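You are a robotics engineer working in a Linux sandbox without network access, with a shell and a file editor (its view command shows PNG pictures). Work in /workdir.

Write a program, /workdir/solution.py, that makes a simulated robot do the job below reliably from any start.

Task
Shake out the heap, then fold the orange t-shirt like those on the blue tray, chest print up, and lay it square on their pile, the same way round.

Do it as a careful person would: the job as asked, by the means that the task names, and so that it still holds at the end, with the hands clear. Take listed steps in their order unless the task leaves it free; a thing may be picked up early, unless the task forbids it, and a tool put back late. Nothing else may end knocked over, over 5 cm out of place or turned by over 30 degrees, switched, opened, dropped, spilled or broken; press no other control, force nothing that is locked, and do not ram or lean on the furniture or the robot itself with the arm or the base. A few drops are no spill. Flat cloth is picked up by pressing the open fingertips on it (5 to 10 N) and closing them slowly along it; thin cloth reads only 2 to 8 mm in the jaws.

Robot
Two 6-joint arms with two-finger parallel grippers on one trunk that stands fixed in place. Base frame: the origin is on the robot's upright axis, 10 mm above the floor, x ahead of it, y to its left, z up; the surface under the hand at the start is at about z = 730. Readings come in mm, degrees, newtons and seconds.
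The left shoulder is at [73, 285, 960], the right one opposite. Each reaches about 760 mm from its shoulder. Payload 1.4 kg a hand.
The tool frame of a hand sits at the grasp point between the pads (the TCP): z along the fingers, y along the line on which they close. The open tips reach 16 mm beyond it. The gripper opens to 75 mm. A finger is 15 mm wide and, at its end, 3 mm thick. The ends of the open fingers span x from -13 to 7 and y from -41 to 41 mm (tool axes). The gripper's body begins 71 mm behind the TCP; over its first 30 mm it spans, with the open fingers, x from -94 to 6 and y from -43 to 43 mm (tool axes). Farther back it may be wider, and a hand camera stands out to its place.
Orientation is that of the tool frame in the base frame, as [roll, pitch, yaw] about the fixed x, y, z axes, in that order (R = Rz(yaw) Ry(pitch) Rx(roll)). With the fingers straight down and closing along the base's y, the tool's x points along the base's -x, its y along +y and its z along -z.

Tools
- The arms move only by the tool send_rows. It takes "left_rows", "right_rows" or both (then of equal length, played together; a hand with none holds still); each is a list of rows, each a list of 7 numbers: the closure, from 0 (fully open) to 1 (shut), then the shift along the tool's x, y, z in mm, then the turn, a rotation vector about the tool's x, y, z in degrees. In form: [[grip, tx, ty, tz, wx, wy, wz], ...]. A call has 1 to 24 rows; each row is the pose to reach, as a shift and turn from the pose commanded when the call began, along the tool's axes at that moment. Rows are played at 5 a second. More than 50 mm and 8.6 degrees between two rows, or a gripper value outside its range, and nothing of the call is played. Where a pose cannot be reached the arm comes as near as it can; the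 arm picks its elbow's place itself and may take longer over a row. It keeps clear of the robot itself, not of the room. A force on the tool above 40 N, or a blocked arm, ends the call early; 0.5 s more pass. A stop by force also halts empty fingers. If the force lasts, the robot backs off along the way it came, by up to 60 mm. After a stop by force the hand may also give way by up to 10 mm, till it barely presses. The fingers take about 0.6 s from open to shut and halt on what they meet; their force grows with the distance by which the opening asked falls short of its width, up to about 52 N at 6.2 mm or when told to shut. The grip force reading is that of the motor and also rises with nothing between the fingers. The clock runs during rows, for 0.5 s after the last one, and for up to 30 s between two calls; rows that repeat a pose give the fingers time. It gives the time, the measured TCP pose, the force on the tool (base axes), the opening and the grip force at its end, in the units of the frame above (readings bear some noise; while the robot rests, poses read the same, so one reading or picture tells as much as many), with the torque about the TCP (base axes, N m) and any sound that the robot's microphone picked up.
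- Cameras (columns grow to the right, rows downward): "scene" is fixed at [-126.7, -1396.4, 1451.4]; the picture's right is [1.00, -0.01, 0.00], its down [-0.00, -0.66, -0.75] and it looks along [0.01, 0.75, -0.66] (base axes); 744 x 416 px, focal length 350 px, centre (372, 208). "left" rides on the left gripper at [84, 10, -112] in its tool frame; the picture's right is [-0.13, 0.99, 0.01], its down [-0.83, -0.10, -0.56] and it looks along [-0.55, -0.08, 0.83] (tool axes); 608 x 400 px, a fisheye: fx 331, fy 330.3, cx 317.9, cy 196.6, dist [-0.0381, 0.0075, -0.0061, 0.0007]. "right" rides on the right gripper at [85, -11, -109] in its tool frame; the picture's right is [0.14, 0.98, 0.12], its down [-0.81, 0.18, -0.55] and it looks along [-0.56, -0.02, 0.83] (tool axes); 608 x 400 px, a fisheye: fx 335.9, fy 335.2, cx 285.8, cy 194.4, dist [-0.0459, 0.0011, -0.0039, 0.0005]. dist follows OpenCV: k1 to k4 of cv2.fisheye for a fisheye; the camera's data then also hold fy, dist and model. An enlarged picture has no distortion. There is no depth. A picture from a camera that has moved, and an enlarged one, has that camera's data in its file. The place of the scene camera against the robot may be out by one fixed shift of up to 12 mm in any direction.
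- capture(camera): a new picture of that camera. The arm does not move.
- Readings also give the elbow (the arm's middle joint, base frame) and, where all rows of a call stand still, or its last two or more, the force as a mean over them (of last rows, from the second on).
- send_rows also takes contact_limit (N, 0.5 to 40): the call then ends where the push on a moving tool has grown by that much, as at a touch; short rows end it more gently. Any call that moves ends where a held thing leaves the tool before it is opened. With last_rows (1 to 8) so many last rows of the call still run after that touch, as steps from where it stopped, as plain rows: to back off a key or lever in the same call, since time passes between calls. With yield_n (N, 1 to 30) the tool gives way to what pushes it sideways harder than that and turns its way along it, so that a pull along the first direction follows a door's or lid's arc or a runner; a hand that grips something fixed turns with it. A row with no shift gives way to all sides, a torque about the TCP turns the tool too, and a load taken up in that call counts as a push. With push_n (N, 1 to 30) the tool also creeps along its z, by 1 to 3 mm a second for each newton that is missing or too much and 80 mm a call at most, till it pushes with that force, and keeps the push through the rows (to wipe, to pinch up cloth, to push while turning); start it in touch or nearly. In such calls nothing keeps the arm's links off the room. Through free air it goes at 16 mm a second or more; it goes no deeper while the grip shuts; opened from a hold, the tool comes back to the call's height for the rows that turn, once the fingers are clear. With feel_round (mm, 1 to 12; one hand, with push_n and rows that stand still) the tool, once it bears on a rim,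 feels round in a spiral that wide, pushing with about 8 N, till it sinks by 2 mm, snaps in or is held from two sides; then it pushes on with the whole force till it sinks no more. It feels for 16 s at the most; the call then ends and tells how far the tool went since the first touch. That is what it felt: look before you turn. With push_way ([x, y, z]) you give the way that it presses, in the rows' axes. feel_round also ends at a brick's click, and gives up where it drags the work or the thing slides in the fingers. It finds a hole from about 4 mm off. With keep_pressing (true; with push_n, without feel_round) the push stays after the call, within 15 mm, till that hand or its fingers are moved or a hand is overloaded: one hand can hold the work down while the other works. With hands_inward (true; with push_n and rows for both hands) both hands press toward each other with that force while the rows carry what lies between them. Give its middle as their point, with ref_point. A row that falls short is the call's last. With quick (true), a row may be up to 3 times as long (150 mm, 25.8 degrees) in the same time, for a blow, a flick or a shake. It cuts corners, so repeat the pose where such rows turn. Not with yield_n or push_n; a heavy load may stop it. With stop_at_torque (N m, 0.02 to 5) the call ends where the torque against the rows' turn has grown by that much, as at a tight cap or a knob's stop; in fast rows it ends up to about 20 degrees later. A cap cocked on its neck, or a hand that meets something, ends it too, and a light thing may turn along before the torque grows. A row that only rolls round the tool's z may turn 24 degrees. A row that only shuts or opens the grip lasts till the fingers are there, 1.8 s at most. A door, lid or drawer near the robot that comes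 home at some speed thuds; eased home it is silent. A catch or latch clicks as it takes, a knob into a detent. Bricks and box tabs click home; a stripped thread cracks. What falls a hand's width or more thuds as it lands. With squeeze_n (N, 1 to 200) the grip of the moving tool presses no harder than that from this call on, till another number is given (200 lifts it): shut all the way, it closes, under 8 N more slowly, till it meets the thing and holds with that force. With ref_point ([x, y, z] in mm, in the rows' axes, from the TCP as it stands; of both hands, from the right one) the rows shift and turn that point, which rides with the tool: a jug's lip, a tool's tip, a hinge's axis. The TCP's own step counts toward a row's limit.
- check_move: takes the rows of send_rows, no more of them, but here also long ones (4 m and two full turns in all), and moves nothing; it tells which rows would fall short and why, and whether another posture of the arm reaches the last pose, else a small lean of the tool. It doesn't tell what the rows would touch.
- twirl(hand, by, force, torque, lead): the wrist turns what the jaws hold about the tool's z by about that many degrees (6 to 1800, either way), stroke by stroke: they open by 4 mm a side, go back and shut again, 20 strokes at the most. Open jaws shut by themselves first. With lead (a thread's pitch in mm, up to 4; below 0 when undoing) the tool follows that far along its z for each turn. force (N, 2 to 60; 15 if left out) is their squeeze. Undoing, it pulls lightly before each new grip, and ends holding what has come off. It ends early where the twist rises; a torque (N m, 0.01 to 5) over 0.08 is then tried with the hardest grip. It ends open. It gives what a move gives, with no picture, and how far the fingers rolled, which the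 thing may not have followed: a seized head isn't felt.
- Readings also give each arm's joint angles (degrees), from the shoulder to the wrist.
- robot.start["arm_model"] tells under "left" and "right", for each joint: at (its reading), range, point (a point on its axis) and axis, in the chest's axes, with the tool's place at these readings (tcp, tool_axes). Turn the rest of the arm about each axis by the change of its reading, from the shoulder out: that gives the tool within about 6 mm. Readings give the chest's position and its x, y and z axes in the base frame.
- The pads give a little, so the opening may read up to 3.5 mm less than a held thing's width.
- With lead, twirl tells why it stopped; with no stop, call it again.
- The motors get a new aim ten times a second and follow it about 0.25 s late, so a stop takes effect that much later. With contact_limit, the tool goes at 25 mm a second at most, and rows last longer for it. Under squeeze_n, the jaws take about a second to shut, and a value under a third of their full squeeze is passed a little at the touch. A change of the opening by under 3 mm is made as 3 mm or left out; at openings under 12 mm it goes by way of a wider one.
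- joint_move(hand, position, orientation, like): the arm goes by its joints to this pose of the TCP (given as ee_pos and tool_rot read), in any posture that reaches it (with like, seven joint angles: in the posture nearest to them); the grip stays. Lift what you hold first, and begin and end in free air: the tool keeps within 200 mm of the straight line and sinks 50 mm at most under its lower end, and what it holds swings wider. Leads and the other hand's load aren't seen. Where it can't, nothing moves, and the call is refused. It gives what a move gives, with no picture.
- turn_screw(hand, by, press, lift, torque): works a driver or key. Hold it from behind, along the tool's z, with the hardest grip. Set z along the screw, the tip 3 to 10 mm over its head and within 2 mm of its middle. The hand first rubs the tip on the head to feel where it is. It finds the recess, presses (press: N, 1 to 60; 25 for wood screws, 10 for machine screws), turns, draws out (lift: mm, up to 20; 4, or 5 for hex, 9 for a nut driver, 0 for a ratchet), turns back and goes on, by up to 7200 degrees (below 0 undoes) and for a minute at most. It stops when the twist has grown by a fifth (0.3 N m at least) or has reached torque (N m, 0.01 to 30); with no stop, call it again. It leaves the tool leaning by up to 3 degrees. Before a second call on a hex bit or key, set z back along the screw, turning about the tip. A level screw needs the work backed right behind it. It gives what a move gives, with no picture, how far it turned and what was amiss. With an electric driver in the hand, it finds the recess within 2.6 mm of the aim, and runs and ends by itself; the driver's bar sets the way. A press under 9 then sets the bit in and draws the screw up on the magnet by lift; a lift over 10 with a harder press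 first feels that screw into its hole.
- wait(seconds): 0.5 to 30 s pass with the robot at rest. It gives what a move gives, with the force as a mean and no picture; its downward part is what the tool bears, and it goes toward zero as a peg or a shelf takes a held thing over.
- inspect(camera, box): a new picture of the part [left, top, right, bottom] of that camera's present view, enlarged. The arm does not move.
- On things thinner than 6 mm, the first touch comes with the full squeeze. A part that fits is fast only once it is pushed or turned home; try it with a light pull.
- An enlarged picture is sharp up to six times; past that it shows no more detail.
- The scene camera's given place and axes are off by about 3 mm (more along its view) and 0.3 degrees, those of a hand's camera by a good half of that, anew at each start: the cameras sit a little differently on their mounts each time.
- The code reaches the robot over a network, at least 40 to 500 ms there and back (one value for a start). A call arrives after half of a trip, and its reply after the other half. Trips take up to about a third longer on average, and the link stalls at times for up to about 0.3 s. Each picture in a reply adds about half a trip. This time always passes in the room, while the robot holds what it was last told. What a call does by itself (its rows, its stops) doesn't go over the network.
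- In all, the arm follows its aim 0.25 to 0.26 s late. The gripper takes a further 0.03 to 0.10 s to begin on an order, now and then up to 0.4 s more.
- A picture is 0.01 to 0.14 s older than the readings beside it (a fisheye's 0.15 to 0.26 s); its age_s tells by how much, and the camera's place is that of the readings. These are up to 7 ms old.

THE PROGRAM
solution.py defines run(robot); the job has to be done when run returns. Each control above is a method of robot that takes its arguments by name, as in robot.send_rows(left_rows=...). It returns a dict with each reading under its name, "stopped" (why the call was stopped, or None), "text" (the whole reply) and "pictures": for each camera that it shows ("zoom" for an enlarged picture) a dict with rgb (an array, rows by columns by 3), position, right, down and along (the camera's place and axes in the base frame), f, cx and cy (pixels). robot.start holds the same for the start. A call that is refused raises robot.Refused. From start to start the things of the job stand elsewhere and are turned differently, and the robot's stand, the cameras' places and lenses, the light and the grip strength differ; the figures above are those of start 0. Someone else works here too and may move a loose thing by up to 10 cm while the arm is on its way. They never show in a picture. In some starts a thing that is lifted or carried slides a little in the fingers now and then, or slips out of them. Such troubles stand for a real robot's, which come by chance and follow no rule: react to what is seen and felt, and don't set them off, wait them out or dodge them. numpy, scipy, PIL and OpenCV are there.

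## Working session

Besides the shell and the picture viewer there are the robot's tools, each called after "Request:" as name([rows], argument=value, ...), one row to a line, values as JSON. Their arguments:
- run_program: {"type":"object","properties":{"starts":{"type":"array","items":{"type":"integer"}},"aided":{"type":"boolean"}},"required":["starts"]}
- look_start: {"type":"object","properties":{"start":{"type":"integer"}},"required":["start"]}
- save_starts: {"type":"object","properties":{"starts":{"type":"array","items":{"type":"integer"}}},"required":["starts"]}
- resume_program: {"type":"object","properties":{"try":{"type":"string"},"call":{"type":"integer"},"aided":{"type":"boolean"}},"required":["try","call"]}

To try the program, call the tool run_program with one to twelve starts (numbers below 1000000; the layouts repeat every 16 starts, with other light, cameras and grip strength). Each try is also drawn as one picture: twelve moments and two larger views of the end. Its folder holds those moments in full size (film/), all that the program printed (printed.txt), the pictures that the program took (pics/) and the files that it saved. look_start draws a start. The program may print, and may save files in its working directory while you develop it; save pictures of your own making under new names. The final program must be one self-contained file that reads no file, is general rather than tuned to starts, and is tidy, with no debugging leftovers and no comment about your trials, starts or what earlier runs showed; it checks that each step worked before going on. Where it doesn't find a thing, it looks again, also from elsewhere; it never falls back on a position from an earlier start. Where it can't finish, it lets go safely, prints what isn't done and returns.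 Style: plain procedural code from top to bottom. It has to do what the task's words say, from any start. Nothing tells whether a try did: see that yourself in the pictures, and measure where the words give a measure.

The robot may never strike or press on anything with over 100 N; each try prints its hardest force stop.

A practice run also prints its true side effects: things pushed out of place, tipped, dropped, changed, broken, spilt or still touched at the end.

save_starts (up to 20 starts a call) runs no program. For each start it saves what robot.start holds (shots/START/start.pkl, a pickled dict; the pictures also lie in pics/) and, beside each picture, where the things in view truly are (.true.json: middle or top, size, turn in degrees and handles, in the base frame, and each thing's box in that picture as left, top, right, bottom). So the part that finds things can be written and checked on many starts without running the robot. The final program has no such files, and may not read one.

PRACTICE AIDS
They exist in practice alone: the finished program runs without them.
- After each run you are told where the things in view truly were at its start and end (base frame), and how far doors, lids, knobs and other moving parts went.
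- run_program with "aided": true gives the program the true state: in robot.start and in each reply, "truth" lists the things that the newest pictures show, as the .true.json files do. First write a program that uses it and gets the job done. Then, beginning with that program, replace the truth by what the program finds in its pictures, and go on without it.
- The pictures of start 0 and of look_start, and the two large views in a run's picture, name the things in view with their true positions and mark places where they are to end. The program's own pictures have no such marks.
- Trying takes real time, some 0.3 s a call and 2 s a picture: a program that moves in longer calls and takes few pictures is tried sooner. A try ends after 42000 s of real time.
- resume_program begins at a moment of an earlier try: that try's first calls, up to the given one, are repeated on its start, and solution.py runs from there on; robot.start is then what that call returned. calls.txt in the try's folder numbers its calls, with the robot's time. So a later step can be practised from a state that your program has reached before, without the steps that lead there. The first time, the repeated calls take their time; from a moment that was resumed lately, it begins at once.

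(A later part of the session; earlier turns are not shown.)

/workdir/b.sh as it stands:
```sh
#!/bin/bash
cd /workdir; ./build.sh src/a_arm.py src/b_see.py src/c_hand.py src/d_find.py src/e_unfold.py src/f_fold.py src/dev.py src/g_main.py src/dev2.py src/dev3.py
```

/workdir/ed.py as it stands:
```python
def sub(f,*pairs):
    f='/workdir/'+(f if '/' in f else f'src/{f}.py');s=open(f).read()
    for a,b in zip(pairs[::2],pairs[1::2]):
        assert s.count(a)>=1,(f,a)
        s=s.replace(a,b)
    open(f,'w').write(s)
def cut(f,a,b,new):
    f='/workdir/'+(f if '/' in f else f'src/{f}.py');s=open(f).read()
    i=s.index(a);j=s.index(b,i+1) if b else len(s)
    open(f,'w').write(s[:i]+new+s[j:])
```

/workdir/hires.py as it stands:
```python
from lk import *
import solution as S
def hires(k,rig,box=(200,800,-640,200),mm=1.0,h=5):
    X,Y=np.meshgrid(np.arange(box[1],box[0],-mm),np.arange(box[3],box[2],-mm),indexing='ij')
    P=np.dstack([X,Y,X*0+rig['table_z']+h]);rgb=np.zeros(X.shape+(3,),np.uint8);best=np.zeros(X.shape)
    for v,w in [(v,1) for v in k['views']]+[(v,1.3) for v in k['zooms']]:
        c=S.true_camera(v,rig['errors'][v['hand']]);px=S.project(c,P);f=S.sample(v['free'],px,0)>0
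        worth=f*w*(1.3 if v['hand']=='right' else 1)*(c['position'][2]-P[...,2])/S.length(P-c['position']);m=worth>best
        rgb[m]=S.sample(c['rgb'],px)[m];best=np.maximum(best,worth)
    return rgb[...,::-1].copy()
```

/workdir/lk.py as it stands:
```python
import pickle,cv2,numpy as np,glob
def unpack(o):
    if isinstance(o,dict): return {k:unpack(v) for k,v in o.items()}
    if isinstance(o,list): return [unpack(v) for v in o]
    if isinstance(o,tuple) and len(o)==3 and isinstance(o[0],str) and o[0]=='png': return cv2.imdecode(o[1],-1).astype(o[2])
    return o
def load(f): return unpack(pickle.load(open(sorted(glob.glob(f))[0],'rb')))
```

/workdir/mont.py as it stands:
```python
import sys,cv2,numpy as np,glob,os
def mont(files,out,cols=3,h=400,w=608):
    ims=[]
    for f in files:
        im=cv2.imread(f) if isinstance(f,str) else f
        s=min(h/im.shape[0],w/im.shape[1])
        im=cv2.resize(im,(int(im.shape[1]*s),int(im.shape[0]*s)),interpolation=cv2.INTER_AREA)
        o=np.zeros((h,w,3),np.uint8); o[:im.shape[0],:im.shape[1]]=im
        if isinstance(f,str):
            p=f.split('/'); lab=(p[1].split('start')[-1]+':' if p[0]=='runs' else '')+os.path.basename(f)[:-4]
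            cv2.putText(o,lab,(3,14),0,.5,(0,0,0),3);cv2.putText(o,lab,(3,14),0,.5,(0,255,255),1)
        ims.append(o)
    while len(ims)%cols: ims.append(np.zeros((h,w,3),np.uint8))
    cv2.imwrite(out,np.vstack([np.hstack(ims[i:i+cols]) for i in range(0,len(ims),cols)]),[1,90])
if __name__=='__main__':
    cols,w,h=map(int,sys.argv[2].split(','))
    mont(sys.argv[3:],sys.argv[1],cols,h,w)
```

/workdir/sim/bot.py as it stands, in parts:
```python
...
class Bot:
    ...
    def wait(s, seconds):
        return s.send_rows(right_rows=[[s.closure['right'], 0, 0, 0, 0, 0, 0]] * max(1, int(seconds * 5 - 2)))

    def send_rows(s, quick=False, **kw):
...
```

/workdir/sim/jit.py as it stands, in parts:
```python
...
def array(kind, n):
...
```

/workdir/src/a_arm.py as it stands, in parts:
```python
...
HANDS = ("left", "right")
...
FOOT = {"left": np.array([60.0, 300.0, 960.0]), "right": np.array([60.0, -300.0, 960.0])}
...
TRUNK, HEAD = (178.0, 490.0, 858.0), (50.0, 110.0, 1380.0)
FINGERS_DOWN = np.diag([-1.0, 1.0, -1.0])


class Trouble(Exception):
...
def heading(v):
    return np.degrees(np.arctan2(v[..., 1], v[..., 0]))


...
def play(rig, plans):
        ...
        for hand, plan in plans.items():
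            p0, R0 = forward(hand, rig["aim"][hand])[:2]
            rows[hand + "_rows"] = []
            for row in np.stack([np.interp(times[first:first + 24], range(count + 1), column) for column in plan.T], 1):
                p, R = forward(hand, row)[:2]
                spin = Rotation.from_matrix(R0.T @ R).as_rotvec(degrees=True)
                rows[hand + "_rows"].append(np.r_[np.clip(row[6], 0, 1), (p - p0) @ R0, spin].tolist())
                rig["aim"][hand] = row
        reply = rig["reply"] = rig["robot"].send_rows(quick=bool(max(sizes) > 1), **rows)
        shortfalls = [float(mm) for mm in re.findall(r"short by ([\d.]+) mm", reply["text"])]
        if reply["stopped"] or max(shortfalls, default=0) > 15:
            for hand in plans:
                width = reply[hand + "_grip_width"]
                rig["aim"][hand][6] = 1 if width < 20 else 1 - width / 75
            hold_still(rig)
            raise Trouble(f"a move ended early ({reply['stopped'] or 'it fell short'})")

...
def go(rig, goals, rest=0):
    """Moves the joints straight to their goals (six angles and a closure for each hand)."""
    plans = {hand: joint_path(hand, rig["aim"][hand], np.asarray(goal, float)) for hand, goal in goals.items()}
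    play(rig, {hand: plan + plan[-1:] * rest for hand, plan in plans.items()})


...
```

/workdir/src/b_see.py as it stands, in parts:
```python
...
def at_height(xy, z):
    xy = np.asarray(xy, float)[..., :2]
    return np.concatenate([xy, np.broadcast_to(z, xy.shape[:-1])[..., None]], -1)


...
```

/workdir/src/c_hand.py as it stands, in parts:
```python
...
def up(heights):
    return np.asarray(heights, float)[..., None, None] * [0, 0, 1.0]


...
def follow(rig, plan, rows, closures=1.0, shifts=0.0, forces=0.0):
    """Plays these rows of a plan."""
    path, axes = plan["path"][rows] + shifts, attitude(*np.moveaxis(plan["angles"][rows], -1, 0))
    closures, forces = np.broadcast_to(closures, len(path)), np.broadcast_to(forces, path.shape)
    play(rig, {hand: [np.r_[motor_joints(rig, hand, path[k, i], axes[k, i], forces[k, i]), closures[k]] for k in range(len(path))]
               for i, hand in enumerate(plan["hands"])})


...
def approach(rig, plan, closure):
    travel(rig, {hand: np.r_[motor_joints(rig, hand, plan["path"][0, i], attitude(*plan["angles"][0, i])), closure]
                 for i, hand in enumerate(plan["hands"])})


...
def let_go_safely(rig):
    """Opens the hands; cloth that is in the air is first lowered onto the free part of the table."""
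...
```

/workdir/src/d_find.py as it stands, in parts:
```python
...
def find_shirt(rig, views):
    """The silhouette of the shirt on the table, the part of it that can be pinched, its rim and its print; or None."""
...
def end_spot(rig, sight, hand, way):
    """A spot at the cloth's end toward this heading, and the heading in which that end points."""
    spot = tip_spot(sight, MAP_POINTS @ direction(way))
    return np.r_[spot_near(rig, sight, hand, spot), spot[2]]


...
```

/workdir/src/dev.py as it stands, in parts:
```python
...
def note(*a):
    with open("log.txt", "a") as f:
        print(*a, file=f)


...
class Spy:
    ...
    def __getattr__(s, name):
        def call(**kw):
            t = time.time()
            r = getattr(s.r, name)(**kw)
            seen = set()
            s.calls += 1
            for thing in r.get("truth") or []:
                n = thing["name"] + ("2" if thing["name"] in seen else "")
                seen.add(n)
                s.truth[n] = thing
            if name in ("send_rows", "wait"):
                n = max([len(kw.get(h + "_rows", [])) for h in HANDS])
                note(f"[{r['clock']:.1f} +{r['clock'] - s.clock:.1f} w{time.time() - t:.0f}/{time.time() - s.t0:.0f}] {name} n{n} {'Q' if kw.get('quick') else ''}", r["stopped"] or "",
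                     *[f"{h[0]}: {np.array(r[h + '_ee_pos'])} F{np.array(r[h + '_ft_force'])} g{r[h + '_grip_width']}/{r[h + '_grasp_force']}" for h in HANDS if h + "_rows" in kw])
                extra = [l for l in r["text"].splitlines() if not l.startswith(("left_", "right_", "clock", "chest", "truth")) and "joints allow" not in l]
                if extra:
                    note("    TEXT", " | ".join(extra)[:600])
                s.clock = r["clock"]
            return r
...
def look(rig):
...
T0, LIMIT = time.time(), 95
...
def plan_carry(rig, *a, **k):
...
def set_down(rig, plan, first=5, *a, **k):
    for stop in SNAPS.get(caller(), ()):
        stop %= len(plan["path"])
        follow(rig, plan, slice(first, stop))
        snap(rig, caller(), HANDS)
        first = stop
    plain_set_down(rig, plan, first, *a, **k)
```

```bash
cd /workdir; sed -n 40,52p runs/026_start8/calls.txt | cut -c1-200; grep -n "send_rows" runs/026_start8/log.txt | sed -n 12,40p | cut -c1-230; cat gs.py; python gs.py 026 027 | tail -30
```

```text
40 47.1 s capture
41 47.6 s capture
42 49.2 s send_rows
43 49.5 s capture
44 50.0 s capture
45 50.4 s inspect
46 55.1 s send_rows
47 63.5 s send_rows
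48 69.1 s send_rows
49 73.0 s send_rows
50 76.9 s send_rows
51 77.3 s capture
52 77.8 s capture
13:[43.9 +5.2 w3/53] send_rows n17 Q  l: [ 474.5  155.  1199.1] F[ 0.8 -0.2  1.2] g0.0/37.9 r: [ 473.7 -155.2 1201.5] F[ 5.1 -0.9  4.4] g0.0/39.2
14:[46.8 +2.9 w1/56] send_rows n5 Q  l: [ 506.5  344.3 1146.9] F[-5.8 -2.2 -4.8] g0.0/37.4 r: [ 505.3 -342.3 1146.9] F[-1.   0.1 -1.2] g0.0/38.7
15:[49.2 +2.4 w1/59] send_rows n3 Q  l: [ 372.1  337.3 1175.9] F[-0.5 -0.2  0.7] g0.0/37.4 r: [ 373.7 -336.4 1177.5] F[-0.2  0.6  0.8] g0.0/39.2
20:[55.1 +5.9 w3/66] send_rows n8 Q  l: [ 313.7  328.3 1203.7] F[ 0.7  0.7 -0.5] g0.0/38.0 r: [ 559.7 -323.8  916.2] F[-5.6  0.4 -1.3] g49.9/0.1
21:[63.5 +8.4 w126/192] send_rows n13 Q  r: [ 574.7 -320.9  750.6] F[-1.3  1.1  6.2] g6.1/13.5
22:[69.1 +5.6 w101/294] send_rows n24 Q  r: [ 397.7 -396.  1320.8] F[ 1.5 -2.9  4.1] g3.5/49.9
23:[73.0 +3.9 w68/361] send_rows n15 Q  r: [565.2 118.7 940.7] F[ 0.   1.  -1.7] g36.5/0.1
25:[76.9 +3.9 w12/373] send_rows n15 Q  l: [ 501.2  307.5 1179.2] F[0.  0.1 0.5] g0.0/37.5 r: [ 505.6 -306.8 1175.3] F[1.2 1.2 0.7] g0.0/35.4
26:[82.2 +5.3 w3/378] send_rows n17 Q  l: [ 473.4  154.9 1201.2] F[-0.5  0.2 -0.1] g0.0/37.4 r: [ 473.2 -155.6 1201.4] F[ 0.7 -0.3  0.5] g0.0/35.2
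27:[84.9 +2.7 w1/381] send_rows n5 Q  l: [ 505.6  344.4 1145.2] F[-1.5  0.  -1. ] g0.0/37.2 r: [ 506.1 -342.4 1145.7] F[1.1 0.8 1.1] g0.0/35.5
28:[87.3 +2.4 w1/384] send_rows n3 Q  l: [ 371.9  338.3 1176. ] F[-0.3 -0.2 -0.6] g0.0/37.2 r: [ 372.9 -336.4 1176.4] F[0.3 0.1 0.7] g0.0/34.4
32:[94.7 +7.4 w4/392] send_rows n17 Q  l: [571.6 173.2 919.7] F[-7.7  3.5 -2.5] g50.5/0.0 r: [ 494.1 -452.3  919.3] F[-0.2 -0.6 -0.4] g50.5/0.1
33:[98.2 +3.5 w39/432] send_rows n13 Q  l: [592.8 164.2 748.2] F[ 0.7 -0.1  3.9] g4.9/49.8 r: [ 498.1 -450.6  748.6] F[0.3 0.7 6.5] g4.9/49.8
34:[100.7 +2.5 w53/484] send_rows n8 Q  l: [ 306.7  164.9 1316.8] F[-1.2 -3.  -5.2] g4.6/49.9 r: [ 384.8 -557.7 1306.7] F[-2.6  7.2 -6.5] g4.9/49.5
36:[106.6 +5.9 w105/590] send_rows n24 Q  l: [600.7 169.7 779.4] F[-7.5  1.3  1.1] g4.3/50.3 r: [ 616.5 -529.5  770.2] F[-5.   3.4  0.9] g4.6/50.3
37:[109.4 +2.8 w37/626] send_rows n9 Q  l: [632.3 192.4 947.3] F[ 2.3 -0.5 -0.9] g36.2/0.0 r: [ 641.  -519.7  944.1] F[ 4.5 -0.8  0.6] g35.7/0.0
39:[111.4 +2.0 w1/628] send_rows n6 Q  l: [ 503.4  308.1 1175.4] F[-0.8  0.3 -0.1] g0.0/35.9 r: [ 506.3 -303.2 1175.2] F[-1.3 -1.  -2.4] g0.0/38.3
40:[116.5 +5.1 w3/632] send_rows n17 Q  l: [ 474.4  155.9 1198.8] F[4.7 1.  5.4] g0.0/35.6 r: [ 473.5 -155.6 1200. ] F[-4.8  1.5 -4.8] g0.0/38.3
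41:[119.4 +2.9 w1/635] send_rows n5 Q  l: [ 505.2  342.2 1145.7] F[0.6 1.1 1.1] g0.0/35.9 r: [ 505.5 -343.7 1148. ] F[-6.2  1.9 -5.8] g0.0/38.8
42:[121.8 +2.4 w1/638] send_rows n3 Q  l: [ 369.   336.2 1177.7] F[-0.8  0.7 -0.7] g0.0/36.0 r: [ 372.4 -336.7 1176.3] F[0.3 0.2 1.1] g0.0/38.5
47:[126.9 +5.1 w2/644] send_rows n7 Q  l: [ 312.9  328.  1203.7] F[-0.4  1.2 -0.5] g0.0/36.1 r: [ 630.1 -504.2  910.5] F[ 4.2 -1.7  1. ] g49.9/0.1
48:[135.1 +8.2 w154/798] send_rows n13 Q  r: [ 662.8 -514.2  749.8] F[-0.9  0.9  7.2] g4.6/14.5
49:[140.9 +5.8 w101/899] send_rows n24 Q  r: [ 399.  -396.1 1320. ] F[-2.3  1.3 -7.3] g3.5/9.8
50:[144.9 +4.0 w55/954] send_rows n15 Q  r: [564.1 118.8 938.2] F[-4.7 -3.2 -1.9] g35.4/0.1
52:[148.8 +3.9 w3/957] send_rows n15 Q  l: [ 503.2  307.7 1177.5] F[-5.1  2.8 -3.9] g0.0/35.9 r: [ 503.9 -303.1 1174.8] F[2.4 0.7 2. ] g0.0/39.0
53:[154.1 +5.3 w3/962] send_rows n17 Q  l: [ 473.1  155.2 1201.5] F[-3.8 -0.2 -3.1] g0.0/36.0 r: [ 473.8 -154.8 1199.8] F[ 0.3  0.4 -1.2] g0.0/38.4
54:[156.8 +2.7 w1/965] send_rows n5 Q  l: [ 505.1  343.4 1145.4] F[-0.3 -0.2 -0.5] g0.0/36.0 r: [ 505.  -344.1 1148.4] F[ 2.8 -0.2  3. ] g0.0/38.6
55:[159.1 +2.3 w1/968] send_rows n3 Q  l: [ 372.1  337.8 1174.4] F[-1.6 -0.3  0.6] g0.0/36.1 r: [ 372.  -337.  1178.8] F[-1.1 -0.3 -0.6] g0.0/39.2
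59:[165.8 +6.7 w3/976] send_rows n14 Q  l: [597.3 139.8 916.8] F[ 0.9 -1.1  0.1] g49.9/0.1 r: [ 409.2 -463.3  919.3] F[-0.6  1.9  0.6] g49.6/0.1
import re,glob,sys,numpy as np
np.set_printoptions(precision=1,suppress=True,linewidth=200)
R=[]
for f in sorted(sum((glob.glob(f'runs/{r}_start*/log.txt') for r in sys.argv[1:]),[])):
    log=open(f).read()
    for m in re.finditer(r'PLAN lift_and_stretch[^\n]*\n((?:\[.*\n|    TEXT.*\n|SNAP.*\n)+)',log):
        L=[l for l in m[1].splitlines() if l[0]=='[']
        g=[np.array(re.findall(r'g([\d.]+)/([\d.]+)',l),float) for l in L];F=[np.array([x.split() for x in re.findall(r'F\[([^\]]*)\]',l)],float) for l in L]
        P=[np.array([x.split() for x in re.findall(r'[lr]: \[([^\]]*)\]',l)],float) for l in L]
        i=[k for k in range(len(L)) if g[k][:,0].max()<20 and g[k][:,0].min()>.5]
        if not i or i[0]+1>=len(L):continue
        i=i[0];slip='left the tool' in L[-1]
        R.append([int(f.split('start')[1].split('/')[0]),float(re.search(r'\+([\d.]+)',L[i])[1]),*g[i].ravel(),*g[-1-slip].ravel(),len(L)-i-1,(F[-1-slip][1,1]-F[-1-slip][0,1])/2,np.linalg.norm((P[-1][0]-P[-1][1])[:2]),slip])
R=np.array(R);print(len(R));print(R[R[:,-1]>0])
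ok=R[R[:,-1]==0]
for name,c in dict(dur=1,fl=7,fr=9,calls=10,tension=11).items():print(name,np.percentile(ok[:,c],[0,10,25,50,75,90,100]))
print(ok[ok[:,10]>1][:40])
 [ 10.    8.    5.4  10.1   4.1  14.2   4.8   6.3   4.1  13.8   2.    7.2 767.2   0. ]
 [ 10.    8.    3.6  53.1   3.9  17.    3.6  53.6   3.7  16.3   2.   10.1 656.1   0. ]
 [ 11.    8.3   2.4  56.9   5.1  13.1   2.4  57.5   4.6  10.4   2.    5.7 783.4   0. ]
 [ 11.    8.3   1.6  57.    6.2  11.6   1.6  57.4   3.   57.    3.    7.1 806.7   0. ]
 [ 11.    8.3   3.   56.5   3.8  15.1   3.   56.9   3.8  14.4   2.    8.8 780.8   0. ]
 [ 11.    8.4   6.2  13.7   4.9  57.    3.   57.1   4.6  57.5   2.   10.2 752.8   0. ]
 [ 11.    8.3   4.9  12.7   4.6  57.    4.6  11.3   4.3  57.3   2.    7.6 799.9   0. ]
 [ 11.    8.4   3.8   6.7   3.   57.4   2.4  56.8   3.   57.2   2.    7.5 803.8   0. ]
 [ 11.    3.7   7.8  33.9   4.6  56.6   7.   29.3   4.3  57.    2.    9.4 760.1   0. ]
 [  7.    4.    4.4  57.7   3.3  58.1   4.4  58.3   3.3  57.9   2.    7.9 803.2   0. ]
 [  7.    8.2   4.1  21.1   2.2  58.1   3.7  20.8   2.2  57.6   2.    7.2 805.1   0. ]
 [  7.    8.2   4.4  58.4   3.7  20.8   4.1  58.3   3.7  21.6   2.    5.7 813.2   0. ]
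 [  7.    8.2   4.1   9.2   4.8  57.9   4.1   8.1   4.4  57.3   2.    6.  805.5   0. ]
 [  8.    8.2   3.8  19.6   5.2  49.5   3.5  17.4   4.9  50.1   2.    6.  795.3   0. ]
 [  8.    4.    4.6  50.    7.5  33.7   4.3  50.3   7.   31.5   2.    5.4 762.9   0. ]
 [  9.    8.3   4.    7.9   4.7  13.    2.5  55.7   4.3  11.5   2.    4.8 789.3   0. ]
 [  9.    8.5   2.5  56.4   8.6   6.4   2.2  55.3   4.3  42.5   2.   10.3 796.1   0. ]
 [  9.    8.2   4.3  55.9   4.3  11.5   4.   55.7   4.3  10.1   2.   11.1 786.2   0. ]
 [  0.    3.8   4.8  52.4   3.3  51.7   4.4  52.5   3.3  52.4   2.    5.6 733.3   0. ]
 [  0.    8.1   4.8  12.7   3.   11.7   4.4   9.7   2.6   9.9   2.    6.5 700.1   0. ]
 [  0.    8.1   5.2  14.2   5.2   8.7   4.1   9.5   4.8   8.7   2.    8.  693.4   0. ]
 [  0.    8.    4.8  14.    5.2  10.9   4.1   9.5   5.2   9.4   2.    4.7 815.    0. ]
 [  1.    8.    6.3   9.    2.1  53.3   3.6  52.7   2.1  53.    2.    7.9 747.7   0. ]
 [  1.    8.    4.8  12.4   3.6  53.1   4.4  10.    3.4  53.4   2.    7.8 804.1   0. ]
 [  1.    8.1   1.3  52.8   4.6   6.7   0.4  52.4   3.1  53.1   2.    8.3 671.7   0. ]
 [ 10.    8.    5.4  32.4   4.2  15.6   4.6  53.2   4.1  15.2   2.    9.3 691.1   0. ]
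 [ 10.    8.    3.7  14.2   2.7  53.    2.9   9.7   2.7  53.2   2.    6.8 673.4   0. ]
 [ 10.    7.9   2.2  53.4   3.7  10.1   2.   53.1   3.7   9.1   2.    8.2 688.4   0. ]
 [ 10.    8.    2.2  53.3   4.1  12.9   2.4  53.7   3.9  11.7   2.    8.8 673.6   0. ]
 [ 10.    8.1   3.6  53.1   6.    7.7   3.4  53.2   3.6  52.7   2.    6.4 795.4   0. ]]
```

```bash
cd /workdir; cp -r src old/src_ctx9; cat > src/dev3.py <<'E'
REDO = False
SNAPS = {}
LIMIT = 125
RESUME = dict(run="026_start8")
def job(rig):
    r = rig["robot"]
    row = [[1, 0, 0, 0, 0, 0, 0]]
    r.wait(seconds=0.5)
    r.send_rows(right_rows=row * 2, squeeze_n=40)
    r.wait(seconds=0.5)
    r.send_rows(right_rows=row * 2, squeeze_n=200)
    r.wait(seconds=0.5)
    return "heap"
E
./b.sh; cat build.sh
```

```text
#!/bin/bash
# build.sh parts... -> solution.py
cd /workdir; cat "$@" > solution.py; python3 -m py_compile solution.py
```

Request:
resume_program(try="026_start8", call=47, aided=true)

```text
start 8: the program ran to its end; ended at 73 s after 7 calls; force stops 0; side effects: shirt is still touched; picture: runs/028_start8/film.png
truly, at the start (base frame, mm): orange t-shirt middle [465.0, -265.0, 773.0], its own corners (two of the hem, then the upper outer ends) [[511.0, -357.0, 734.0], [525.0, -306.0, 744.0], [573.0, -355.0, 739.0], [400.0, -364.0, 733.0]], the middle of its top edge [483.0, -170.0, 736.0], 13% lying open; folded orange t-shirt middle [447.0, 368.0, 764.0]; folded orange t-shirt middle [442.0, 362.0, 745.0]; shirt tray middle [447.0, 364.0, 738.0], turned -85.0 degrees
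truly, at the end (base frame, mm): orange t-shirt middle [466.0, -266.0, 773.0], its own corners (two of the hem, then the upper outer ends) [[508.0, -360.0, 734.0], [524.0, -309.0, 746.0], [578.0, -322.0, 735.0], [400.0, -364.0, 733.0]], the middle of its top edge [484.0, -170.0, 736.0], 12% lying open
Not done: the shirt is not folded and laid on the pile.
```

```bash
cd /workdir; cat runs/028_start8/log.txt | cut -c1-400
```

```text
[67.4 +3.9 w19/55] wait n0  
[68.6 +1.2 w21/75] send_rows n2   r: [ 575.4 -319.7  752.9] F[ 2.4 -0.6 -0.3] g4.6/49.9
[69.9 +1.3 w23/98] wait n0  
[71.1 +1.2 w19/117] send_rows n2   r: [ 575.4 -319.7  752.9] F[ 1.4 -0.1  1.6] g4.6/49.7
[72.4 +1.3 w22/139] wait n0  
```

```bash
cd /workdir; grep -n -E " (126.9|135.1) s" runs/026_start8/calls.txt; python - <<'E'
from ed import *
sub('dev','for h in HANDS if h + "_rows" in kw])','for h in HANDS if h + "_rows" in kw or name == "wait"])')
E
grep -c . runs/026_start*/log.txt; for s in 0 10 11 1 9; do echo $s; grep -E "n13 Q" runs/026_start$s/log.txt -A1 | grep -v "^--" | head -8 | sed -E 's/\[ *[-0-9. ]+\] F\[[^]]*\]//g' | cut -c1-150; done
```

```text
81:81 126.9 s send_rows
82:82 135.1 s send_rows
runs/026_start0/log.txt:412
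runs/026_start10/log.txt:477
runs/026_start11/log.txt:438
runs/026_start7/log.txt:466
runs/026_start8/log.txt:271
runs/026_start9/log.txt:430
0
[52.3 +8.0 w169/226] send_rows n13 Q  r:  g5.2/6.2
[57.8 +5.5 w83/309] send_rows n24 Q  r:  g1.9/51.8
[86.5 +8.0 w116/504] send_rows n13 Q  l:  g2.6/52.0 r:  g4.1/19.5
[88.8 +2.3 w41/545] send_rows n8 Q  l:  g2.6/51.7 r:  g4.1/18.1
[122.5 +8.0 w177/871] send_rows n13 Q  r:  g4.4/11.0
[127.9 +5.4 w92/963] send_rows n24 Q  r:  g4.1/8.4
[157.7 +8.1 w146/1196] send_rows n13 Q  l:  g5.9/6.7 r:  g6.3/30.0
[160.4 +2.7 w47/1243] send_rows n8 Q  l:  g4.1/51.3 r:  g5.5/52.3
10
[43.8 +3.9 w58/113] send_rows n13 Q  r:  g4.1/53.0
[49.2 +5.4 w94/207] send_rows n24 Q  r:  g3.6/53.2
[77.2 +8.0 w160/452] send_rows n13 Q  l:  g4.1/53.6 r:  g8.2/14.2
[79.3 +2.1 w41/493] send_rows n8 Q  l:  g3.7/53.3 r:  g7.3/9.7
[111.0 +8.0 w140/777] send_rows n13 Q  r:  g4.1/19.3
[116.3 +5.3 w111/889] send_rows n24 Q  r:  g4.1/17.8
[142.7 +7.9 w155/1120] send_rows n13 Q  r:  g6.8/21.5
[148.3 +5.6 w105/1225] send_rows n24 Q  r:  g6.5/19.4
11
[63.5 +4.1 w72/140] send_rows n13 Q  r:  g3.8/57.0
[69.3 +5.8 w100/240] send_rows n24 Q  r:  g3.0/56.9
[104.3 +8.3 w119/454] send_rows n13 Q  l:  g2.4/56.9 r:  g5.1/13.1
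[106.8 +2.5 w37/491] send_rows n8 Q  l:  g2.4/57.3 r:  g4.6/11.1
[146.2 +8.3 w113/751] send_rows n13 Q  r:  g3.5/13.0
[151.9 +5.7 w108/859] send_rows n24 Q  r:  g3.2/10.4
[187.0 +8.3 w286/1228] send_rows n13 Q  l:  g4.3/57.4 r:  g7.6/20.7
[189.5 +2.5 w63/1291] send_rows n8 Q  l:  g4.1/56.6 r:  g7.0/18.7
1
9
[65.5 +8.2 w161/229] send_rows n13 Q  r:  g5.0/15.3
[71.2 +5.7 w90/319] send_rows n24 Q  r:  g4.0/9.6
[99.5 +3.7 w68/474] send_rows n13 Q  r:  g1.4/56.5
[105.4 +5.9 w86/559] send_rows n24 Q  r:  g1.4/56.0
[134.8 +3.6 w45/679] send_rows n13 Q  l:  g6.8/35.2 r:  g2.9/55.6
[137.3 +2.5 w57/736] send_rows n8 Q  l:  g6.5/31.7 r:  g2.9/56.1
[171.6 +3.4 w37/974] send_rows n13 Q  r:  g4.3/56.3
[177.5 +5.9 w96/1071] send_rows n24 Q  r:  g4.0/55.9grep: runs/026_start1/log.txt: No such file or directory
```

```bash
cd /workdir; cat > src/dev3.py <<'E'
REDO = False
SNAPS = {}
LIMIT = 125
class Extra:
    def __init__(s, r):
        s.r, s.kw = r, {}
    def __getattr__(s, name):
        if name == "send_rows":
            return lambda **kw: s.r.send_rows(**kw, **s.kw)
        return getattr(s.r, name)

def pinch2(rig, plan, last, opening=50.0, force=7.0, rows=4, pre=0.8):
    closure = 1 - opening / 75
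    pushes = force * np.r_[np.zeros(5), 0.3, 0.65, 1, np.linspace(1.2, 0.85, rows), 0.85]
    closures = np.r_[np.full(7, closure), np.linspace(closure, pre, rows + 1), last]
    shares = np.r_[np.ones(4), np.linspace(1, 0, rows + 1), 0][:, None, None]
    closing = {key: np.vstack([plan[key][1:4], plan[key][4] + shares * (plan[key][3] - plan[key][4]) * used])
               for key, used in (("path", [1, 1, 0]), ("angles", 1))}
    closing["path"][3] += up(7)
    follow(rig, {**plan, **closing}, slice(None), closures, forces=up(-pushes))

def job(rig):
    r = rig["robot"] = Extra(rig["robot"])
    sight = find_shirt(rig, look(rig))
    row = lambda c: [[c, 0, 0, 0, 0, 0, 0]]
    order = np.roll(np.arange(5), int(rig["table_z"] * 100) % 5)
    for k, m in enumerate(order):
        if time.time() - T0 > 14 * 60:
            break
        try:
            spot = at_height(end_spot(rig, sight, "right", 72 * k)[:2], rig["table_z"] + 3)[None]
            path = np.array([spot, spot + up(15)])
            plan = plan_carry(rig, ["right"], path, heading(path - FOOT["right"]), grip_firmness=0.06)
            r.kw = dict(squeeze_n=200)
            approach(rig, plan, 1 / 3)
            r.kw = {}
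            note("METHOD", m)
            if m == 0:
                r.kw = dict(squeeze_n=42)
                pinch2(rig, plan, 1)
            if m == 1:
                pinch2(rig, plan, 0.8)
                go(rig, {"right": np.r_[rig["aim"]["right"][:6], 1]})
            if m == 2:
                pinch2(rig, plan, 1)
                if rig["reply"]["right_grasp_force"] < 30:
                    r.send_rows(right_rows=row(1), squeeze_n=42)
            if m == 3:
                pinch2(rig, plan, 0.95)
                go(rig, {"right": np.r_[rig["aim"]["right"][:6], 1]})
            if m == 4:
                pinch2(rig, plan, 1, pre=0.6)
                if rig["reply"]["right_grasp_force"] < 30:
                    r.send_rows(right_rows=row(0.96) + row(1))
            r.kw = {}
            set_down(rig, plan)
        except Trouble as t:
            note("TROUBLE", t)
            let_go_safely(rig)
    return "heap"
E
./b.sh
```

```text
(no output)
```

Request:
run_program(starts=[0,1,2,3,7,8,9,10], aided=true)

```text
start 0: the program ran to its end; ended at 75 s after 56 calls; force stops 0; side effects: none; picture: runs/029_start0/film.png
truly, at the start (base frame, mm): orange t-shirt middle [479.0, -250.0, 769.0], its own corners (two of the hem, then the upper outer ends) [[434.0, -151.0, 739.0], [470.0, -196.0, 732.0], [372.0, -171.0, 738.0], [547.0, -155.0, 731.0]], the middle of its top edge [469.0, -351.0, 735.0], 13% lying open
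truly, at the end (base frame, mm): orange t-shirt middle [482.0, -251.0, 759.0], its own corners (two of the hem, then the upper outer ends) [[440.0, -143.0, 736.0], [476.0, -202.0, 732.0], [377.0, -191.0, 742.0], [549.0, -150.0, 731.0]], the middle of its top edge [467.0, -365.0, 734.0], 14% lying open
Not done: the shirt is not folded and laid on the pile.

start 1: the program ran to its end; ended at 73 s after 56 calls; force stops 0; side effects: none; picture: runs/029_start1/film.png
truly, at the start (base frame, mm): orange t-shirt middle [434.0, -290.0, 774.0], its own corners (two of the hem, then the upper outer ends) [[516.0, -186.0, 735.0], [496.0, -222.0, 735.0], [382.0, -182.0, 739.0], [437.0, -193.0, 735.0]], the middle of its top edge [401.0, -361.0, 760.0], 15% lying open
truly, at the end (base frame, mm): orange t-shirt middle [434.0, -284.0, 766.0], its own corners (two of the hem, then the upper outer ends) [[517.0, -179.0, 735.0], [492.0, -216.0, 735.0], [369.0, -189.0, 737.0], [422.0, -186.0, 739.0]], the middle of its top edge [392.0, -361.0, 761.0], 15% lying open
Not done: the shirt is not folded and laid on the pile.

start 2: the program ran to its end; ended at 74 s after 55 calls; force stops 0; side effects: none; picture: runs/029_start2/film.png
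truly, at the start (base frame, mm): orange t-shirt middle [443.0, -206.0, 769.0], its own corners (two of the hem, then the upper outer ends) [[455.0, -157.0, 747.0], [428.0, -265.0, 750.0], [264.0, -199.0, 738.0], [533.0, -177.0, 738.0]], the middle of its top edge [370.0, -287.0, 739.0], 17% lying open; folded orange t-shirt middle [454.0, 377.0, 769.0]; folded orange t-shirt middle [447.0, 372.0, 750.0]; shirt tray middle [453.0, 373.0, 743.0], turned -101.0 degrees
truly, at the end (base frame, mm): orange t-shirt middle [444.0, -207.0, 761.0], its own corners (two of the hem, then the upper outer ends) [[459.0, -157.0, 748.0], [429.0, -264.0, 748.0], [262.0, -197.0, 748.0], [537.0, -186.0, 738.0]], the middle of its top edge [369.0, -289.0, 739.0], 18% lying open
Not done: the shirt is not folded and laid on the pile.

start 3: the program ran to its end; ended at 76 s after 59 calls; force stops 0; side effects: none; picture: runs/029_start3/film.png
truly, at the start (base frame, mm): orange t-shirt middle [482.0, -255.0, 774.0], its own corners (two of the hem, then the upper outer ends) [[535.0, -164.0, 733.0], [521.0, -200.0, 733.0], [372.0, -214.0, 733.0], [468.0, -172.0, 732.0]], the middle of its top edge [465.0, -318.0, 756.0], 13% lying open; folded orange t-shirt middle [478.0, 383.0, 763.0]; folded orange t-shirt middle [474.0, 376.0, 744.0]; shirt tray middle [479.0, 379.0, 737.0], turned -79.0 degrees
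truly, at the end (base frame, mm): orange t-shirt middle [479.0, -256.0, 757.0], its own corners (two of the hem, then the upper outer ends) [[528.0, -166.0, 733.0], [520.0, -201.0, 733.0], [372.0, -220.0, 732.0], [467.0, -164.0, 732.0]], the middle of its top edge [468.0, -333.0, 744.0], 16% lying open
Not done: the shirt is not folded and laid on the pile.

start 7: the program ran to its end; ended at 79 s after 55 calls; force stops 0; side effects: none; picture: runs/029_start7/film.png
truly, at the start (base frame, mm): orange t-shirt middle [402.0, -309.0, 769.0], its own corners (two of the hem, then the upper outer ends) [[428.0, -239.0, 742.0], [443.0, -348.0, 734.0], [345.0, -357.0, 733.0], [503.0, -269.0, 733.0]], the middle of its top edge [369.0, -430.0, 737.0], 14% lying open; folded orange t-shirt middle [563.0, 302.0, 765.0]; folded orange t-shirt middle [556.0, 297.0, 746.0]; shirt tray middle [562.0, 297.0, 738.0], turned -99.0 degrees
truly, at the end (base frame, mm): orange t-shirt middle [401.0, -312.0, 761.0], its own corners (two of the hem, then the upper outer ends) [[431.0, -243.0, 740.0], [436.0, -358.0, 734.0], [336.0, -365.0, 733.0], [505.0, -286.0, 733.0]], the middle of its top edge [365.0, -439.0, 737.0], 16% lying open
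Not done: the shirt is not folded and laid on the pile.

start 8: the program ran to its end; ended at 79 s after 57 calls; force stops 0; side effects: none; picture: runs/029_start8/film.png
truly, at the start (base frame, mm): orange t-shirt middle [465.0, -265.0, 773.0], its own corners (two of the hem, then the upper outer ends) [[511.0, -357.0, 734.0], [525.0, -306.0, 744.0], [573.0, -355.0, 739.0], [400.0, -364.0, 733.0]], the middle of its top edge [483.0, -170.0, 736.0], 13% lying open; folded orange t-shirt middle [447.0, 368.0, 764.0]; folded orange t-shirt middle [442.0, 362.0, 745.0]; shirt tray middle [447.0, 364.0, 738.0], turned -85.0 degrees
truly, at the end (base frame, mm): orange t-shirt middle [470.0, -277.0, 764.0], its own corners (two of the hem, then the upper outer ends) [[499.0, -374.0, 734.0], [522.0, -322.0, 744.0], [576.0, -353.0, 737.0], [400.0, -383.0, 733.0]], the middle of its top edge [480.0, -184.0, 735.0], 14% lying open
Not done: the shirt is not folded and laid on the pile.

start 9: the program ran to its end; ended at 84 s after 55 calls; force stops 0; side effects: none; picture: runs/029_start9/film.png
truly, at the start (base frame, mm): orange t-shirt middle [453.0, -256.0, 781.0], its own corners (two of the hem, then the upper outer ends) [[406.0, -385.0, 736.0], [435.0, -336.0, 736.0], [514.0, -352.0, 736.0], [457.0, -337.0, 757.0]], the middle of its top edge [470.0, -202.0, 767.0], 14% lying open; folded orange t-shirt middle [522.0, 402.0, 767.0]; folded orange t-shirt middle [517.0, 396.0, 748.0]; shirt tray middle [522.0, 398.0, 740.0], turned -90.0 degrees
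truly, at the end (base frame, mm): orange t-shirt middle [459.0, -252.0, 769.0], its own corners (two of the hem, then the upper outer ends) [[405.0, -386.0, 736.0], [433.0, -345.0, 736.0], [518.0, -355.0, 736.0], [482.0, -350.0, 742.0]], the middle of its top edge [463.0, -204.0, 752.0], 14% lying open
Not done: the shirt is not folded and laid on the pile.

start 10: the program ran to its end; ended at 69 s after 59 calls; force stops 0; side effects: none; picture: runs/029_start10/film.png
truly, at the start (base frame, mm): orange t-shirt middle [410.0, -319.0, 791.0], its own corners (two of the hem, then the upper outer ends) [[483.0, -234.0, 751.0], [462.0, -268.0, 751.0], [361.0, -225.0, 761.0], [386.0, -263.0, 761.0]], the middle of its top edge [366.0, -309.0, 792.0], 13% lying open; folded orange t-shirt middle [495.0, 345.0, 781.0]; folded orange t-shirt middle [488.0, 341.0, 762.0]; shirt tray middle [494.0, 341.0, 755.0], turned -106.0 degrees
truly, at the end (base frame, mm): orange t-shirt middle [407.0, -315.0, 783.0], its own corners (two of the hem, then the upper outer ends) [[479.0, -225.0, 751.0], [462.0, -265.0, 751.0], [357.0, -226.0, 750.0], [388.0, -259.0, 760.0]], the middle of its top edge [365.0, -311.0, 787.0], 13% lying open
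Not done: the shirt is not folded and laid on the pile.
```

```bash
cd /workdir; python - <<'E'
import re,glob
out={}
for f in sorted(glob.glob('runs/029_*/log.txt')):
    for part in open(f).read().split('METHOD ')[1:]:
        L=[l for l in part.splitlines() if l.startswith('[')]
        s=' '.join('%s:%s'%(re.search(r'\+([\d.]+)',l)[1],re.findall(r'g([\d.]+/[\d.]+)',l)[-1]) for l in L if float(re.findall(r'g([\d.]+)/',l)[-1])<25)
        out.setdefault(part[0],[]).append(s+' '+' '.join(l[:150] for l in part.splitlines() if 'TEXT' in l or 'TROUB' in l))
for k in sorted(out):
    print(k);print('\n'.join('   '+s for s in out[k]))
E
```

```text
0
   3.6:5.2/41.8 
   3.7:4.1/42.6 
   3.8:4.8/45.4 
   4.0:2.3/53.8 
   4.5:3.3/36.2 
   4.0:8.1/38.7 
1
   3.2:13.3/3.6 5.7:6.7/22.1 
   3.8:14.9/2.4 1.3:4.4/52.3 
   3.7:13.9/3.4 1.3:4.2/52.7 
   3.2:15.1/3.0 5.7:6.4/11.6 
   3.8:13.8/5.3 5.6:8.8/27.6 
   3.9:13.3/3.2 1.2:3.7/57.9 
   3.8:13.3/2.0     TEXT stopped in row 13 (right hand): the held thing left the tool; the commanded pose is now the measured one TROUBLE a move ended early (stopped in row 13 (right hand): the held thing left the tool; the commanded pose is now the measured one)
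   3.9:14.0/0.4     TEXT stopped in row 13 (right hand): the held thing left the tool; the commanded pose is now the measured one TROUBLE a move ended early (stopped in row 13 (right hand): the held thing left the tool; the commanded pose is now the measured one)
2
   8.0:7.0/9.3 0.9:4.4/52.4 
   3.2:5.2/53.2 
   4.0:4.1/53.2 
   3.4:8.3/51.4 
   4.2:4.1/57.9 
   8.2:8.6/15.3 1.5:6.8/45.8 
3
   3.3:8.4/41.7 0.8:8.4/42.5 
   3.4:6.5/39.0 0.7:6.5/40.2 
   3.4:4.7/44.1 0.8:4.7/43.7 
4
   4.3:6.5/39.6 
   4.4:4.6/50.1 
```

```bash
cd /workdir; python - <<'E'
from ed import *
sub('a_arm','send_rows(quick=bool(max(sizes) > 1), **rows)','send_rows(quick=bool(max(sizes) > 1), squeeze_n=SQUEEZE, **rows)','FINGERS_DOWN = np.diag([-1.0, 1.0, -1.0])\n','FINGERS_DOWN = np.diag([-1.0, 1.0, -1.0])\nSQUEEZE = 43.0\n')
E
cat fin.py; cat st.py; export OMP_NUM_THREADS=1; python fin.py 027 3 14 2 12
```

```text
"""fin.py RUN starts: the look after smoothing, from above and from the side"""
import sys,re
from hires import *
from mont import mont
cols=[]
for n in sys.argv[2].split(','):
  n,*want=n.split(':');d=f'runs/{sys.argv[1]}_start{n}';rig=load(d+'/k00_rig.pkl');log=open(d+'/log.txt').read()
  for i in want or re.findall(r'STATE smoothed(?:(?!STATE).)*?LOOK (\d+)',log,re.S):
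    k=load(f'{d}/k{int(i):02d}_look.pkl');k['views']=[v for v in k['views'] if v['hand']=='left']
    x,y=k['tray'][:2].round();top=cv2.resize(hires(k,rig,(x-225,x+225,y-200,y+200),.6,56),(360,405),interpolation=cv2.INTER_AREA)
    c=k['side'];u,v=S.project(c,np.array([x+10,y,rig['table_z']+45]))
    cv2.putText(top,f'{n}:{i}',(3,14),0,.5,(0,255,255),1)
    cols.append(np.vstack([top,cv2.resize(cv2.getRectSubPix(c['rgb'][...,::-1].copy(),(230,90),(u,v)),(360,141),interpolation=cv2.INTER_CUBIC)]))
    T=k['truth']
    if T:
        t=T['orange t-shirt'];p=max((v for n,v in T.items() if n.startswith('folded')),key=lambda v:v['top_z']);pose=np.r_[p['centre'][:2],k['tray'][2],1]
        f=lambda a,o=0:' '.join('%d,%d'%tuple(x) for x in (sorted(S.unplaced(pose,np.array(a)[...,:2]).round(),key=lambda p:(p[1]<0,p[0]<0)) if o else S.unplaced(pose,np.array(a)[...,:2]).round()))
        print(f'{n}:{i} corners(left,ahead)',f(t['corners'],1),'| hem,sleeves',f(t['own_corners']),'| neck',f(t['neck']),'| thick',t['top_z']-p['top_z'],'| pile',f(p['corners'],1))
mont(cols,'v/m.jpg',min(len(cols),6 if len(cols)>10 else 5 if len(cols)>8 or len(cols)==5 else 4),*((470,310) if len(cols)>10 else (546,360)))
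"""st.py run starts: one line a step"""
import sys,re
for n in sys.argv[2].split(','):
    log=open(f'/workdir/runs/{sys.argv[1]}_start{n}/log.txt').read();print('== start',n)
    for s in log.split('STATE ')[1:]:
        k=re.search(r'LOOK (\d+)',s);o=[(k[1] if k else '-'),s.split()[0],'@'+re.search(r'calls (\d+)',s)[1]]
        for l in s.splitlines():
            l=re.sub(r'\s+',' ',l).replace('. ',' ').replace('[ ','[').replace('.]',']');w=l.split()
            if not w:continue
            if w[0]=='FIT':o.append('FIT '+w[1]+' h'+w[4]+' '+w[5].strip(']')+' '+re.search(r'\] (\d+ \w)',l)[1])
            elif w[0]=='FAR':o.append('FAR '+l.split('] ',2)[2][:22])
            elif w[0]=='NEAT':o.append('NEAT '+l.split('] ',1)[1].split('[')[0]+'%d..%d'%(lambda v:(min(v),max(v)))([abs(int(x)) for x in l.split('[')[-1].strip(']').split()]))
            elif w[0]=='STRICT':o.append(w[1][0])
            elif w[0]=='PLAN' and w[1]!='shake_with_both_hands':o.append(w[1].replace('shake_with_','').replace('lift_and_stretch','both')+('('+w[3][:-2]+')')*(float(w[3])<0))
            elif w[0]=='NOPLAN':o.append('NOPLAN '+w[1])
            elif w[0] in('TROUBLE','SQUARE','END'):o.append(l[:90])
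        t=re.findall(r' w\d+/(\d+)\]',s);print(' '.join(o),f'|{int(t[-1])//60}m' if t else '')
3:16 corners(left,ahead) 123,144 -161,117 130,-176 -135,-182 | hem,sleeves 109,139 -89,129 47,39 -11,41 | neck -1,145 | thick 28.0 | pile 146,133 -115,160 138,-162 -139,-181
```

View /workdir/v/m.jpg

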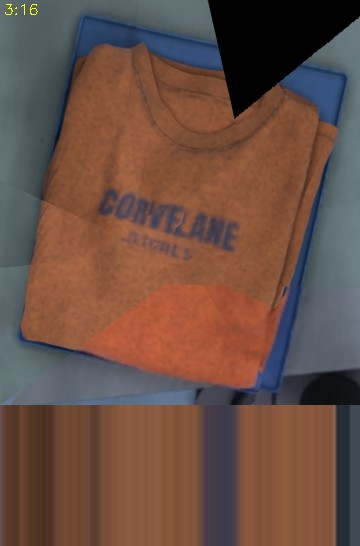

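```bash
cd /workdir; export OMP_NUM_THREADS=1; python fin.py 026 8,11,0; cp v/m.jpg v/m1.jpg; python fin.py 027 14,2,3; python -c "
import cv2,numpy as np
a=cv2.imread('v/m1.jpg');b=cv2.imread('v/m.jpg');w=max(a.shape[1],b.shape[1]);f=lambda x:np.pad(x[:405],((0,0),(0,w-x.shape[1]),(0,0)));cv2.imwrite('v/m.jpg',np.vstack([f(a),f(b)]))"
```

```text
8:18 corners(left,ahead) 129,147 -142,142 118,-175 -140,-162 | hem,sleeves 63,145 -66,137 66,35 -68,53 | neck -11,157 | thick 33.0 | pile 146,132 -139,135 136,-161 -140,-180
14:12 corners(left,ahead) 131,146 -153,132 119,-180 -137,-171 | hem,sleeves 108,149 -78,138 62,31 -60,26 | neck 8,134 | thick 46.0 | pile 147,133 -115,161 138,-161 -139,-180
2:16 corners(left,ahead) 132,164 -120,146 128,-165 -155,-158 | hem,sleeves 92,125 -148,93 0,77 -36,50 | neck 13,165 | thick 34.0 | pile 149,130 -113,163 134,-164 -144,-177
3:16 corners(left,ahead) 123,144 -161,117 130,-176 -135,-182 | hem,sleeves 109,139 -89,129 47,39 -11,41 | neck -1,145 | thick 28.0 | pile 146,133 -115,160 138,-162 -139,-181
```

View /workdir/v/m.jpg

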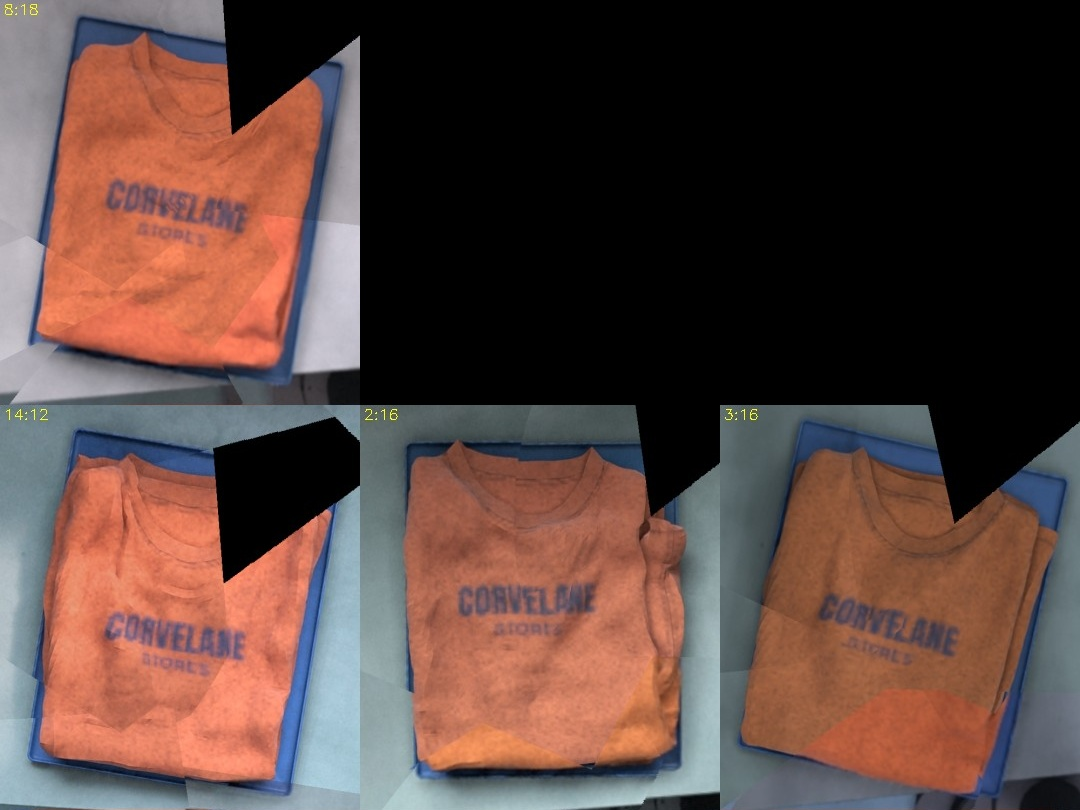

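```bash
cd /workdir; ls sim; ls runs | tr '\n' ' '; ls runs/02[0-5]*/*snap* runs/01[6-9]*/*snap*; cat sn.py; which gcc g++ cc; nproc
```

```text
bot.py
cat.py
cloth.py
data
dry.py
f1.py
f2.py
g1.py
g2.py
heaps
jit.py
l1.py
m1.py
t1.py
t2.py
t3.py
tj.py
two.sh
u1.py
u2.py
003_start0 004_start1 004_start10 004_start11 004_start12 004_start2 004_start3 004_start4 004_start5 004_start6 004_start7 004_start8 004_start9 005_start0 005_start1 006_start0 006_start1 006_start2 006_start4 006_start6 006_start7 007_start4 008_start0 008_start1 008_start3 008_start4 008_start6 008_start9 009_start4 010_start9 011_start0 011_start1 011_start3 011_start4 011_start6 011_start9 012_start1 012_start2 012_start3 012_start4 012_start5 012_start6 013_start1 014_start1 014_start2 014_start3 014_start4 015_start4 016_start4 017_start4 018_start4 019_start4 020_start4 021_start4 022_start4 023_start4 024_start4 025_start4 026_start0 026_start10 026_start11 026_start7 026_start8 026_start9 027_start0 027_start1 027_start10 027_start12 027_start13 027_start14 027_start15 027_start2 027_start3 027_start6 027_start7 027_start9 028_start8 029_start0 029_start1 029_start10 029_start2 029_start3 029_start7 029_start8 029_start9 runs/018_start4/k05_snap_lay_on_pile.pkl
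runs/018_start4/k06_snap_lay_on_pile.pkl
runs/018_start4/k07_snap_lay_on_pile.pkl
runs/018_start4/k08_snap_lay_on_pile.pkl
runs/018_start4/k09_snap_lay_on_pile.pkl
runs/019_start4/k05_snap_fold_in_half.pkl
runs/020_start4/k05_snap_lay_on_pile.pkl
runs/020_start4/k06_snap_lay_on_pile.pkl
runs/020_start4/k07_snap_lay_on_pile.pkl
runs/020_start4/k08_snap_lay_on_pile.pkl
runs/020_start4/k09_snap_lay_on_pile.pkl
runs/021_start4/k01_snap_lay_on_pile.pkl
runs/021_start4/k02_snap_lay_on_pile.pkl
runs/021_start4/k03_snap_lay_on_pile.pkl
runs/022_start4/k01_snap_lay_on_pile.pkl
runs/023_start4/k04_snap_fold_in_half.pkl
runs/023_start4/k08_snap_lay_on_pile.pkl
runs/024_start4/k01_snap_lay_on_pile.pkl
"""sn.py run cols w h n:k[:i] ..."""
import sys
from lk import *
from mont import mont
ims=[]
for a in sys.argv[5:]:
    n,k,*i=a.split(':');s=load(f'runs/{sys.argv[1]}_start{n}/k{int(k):02d}_*.pkl')
    for j,p in enumerate(s.get('pics') or [s['side']]):
        if p is not None and (not i or str(j) in i[0]):
            im=p['rgb'][...,::-1].copy();cv2.putText(im,f'{n}:{k}',(3,22),0,.8,(0,255,255),2);ims.append(im)
mont(ims,'v/m.jpg',int(sys.argv[2]),int(sys.argv[4]),int(sys.argv[3]))
2which: no gcc in (/usr/local/sbin:/usr/local/bin:/usr/sbin:/usr/bin:/sbin:/bin)
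which: no g++ in (/usr/local/sbin:/usr/local/bin:/usr/sbin:/usr/bin:/sbin:/bin)
which: no cc in (/usr/local/sbin:/usr/local/bin:/usr/sbin:/usr/bin:/sbin:/bin)
```

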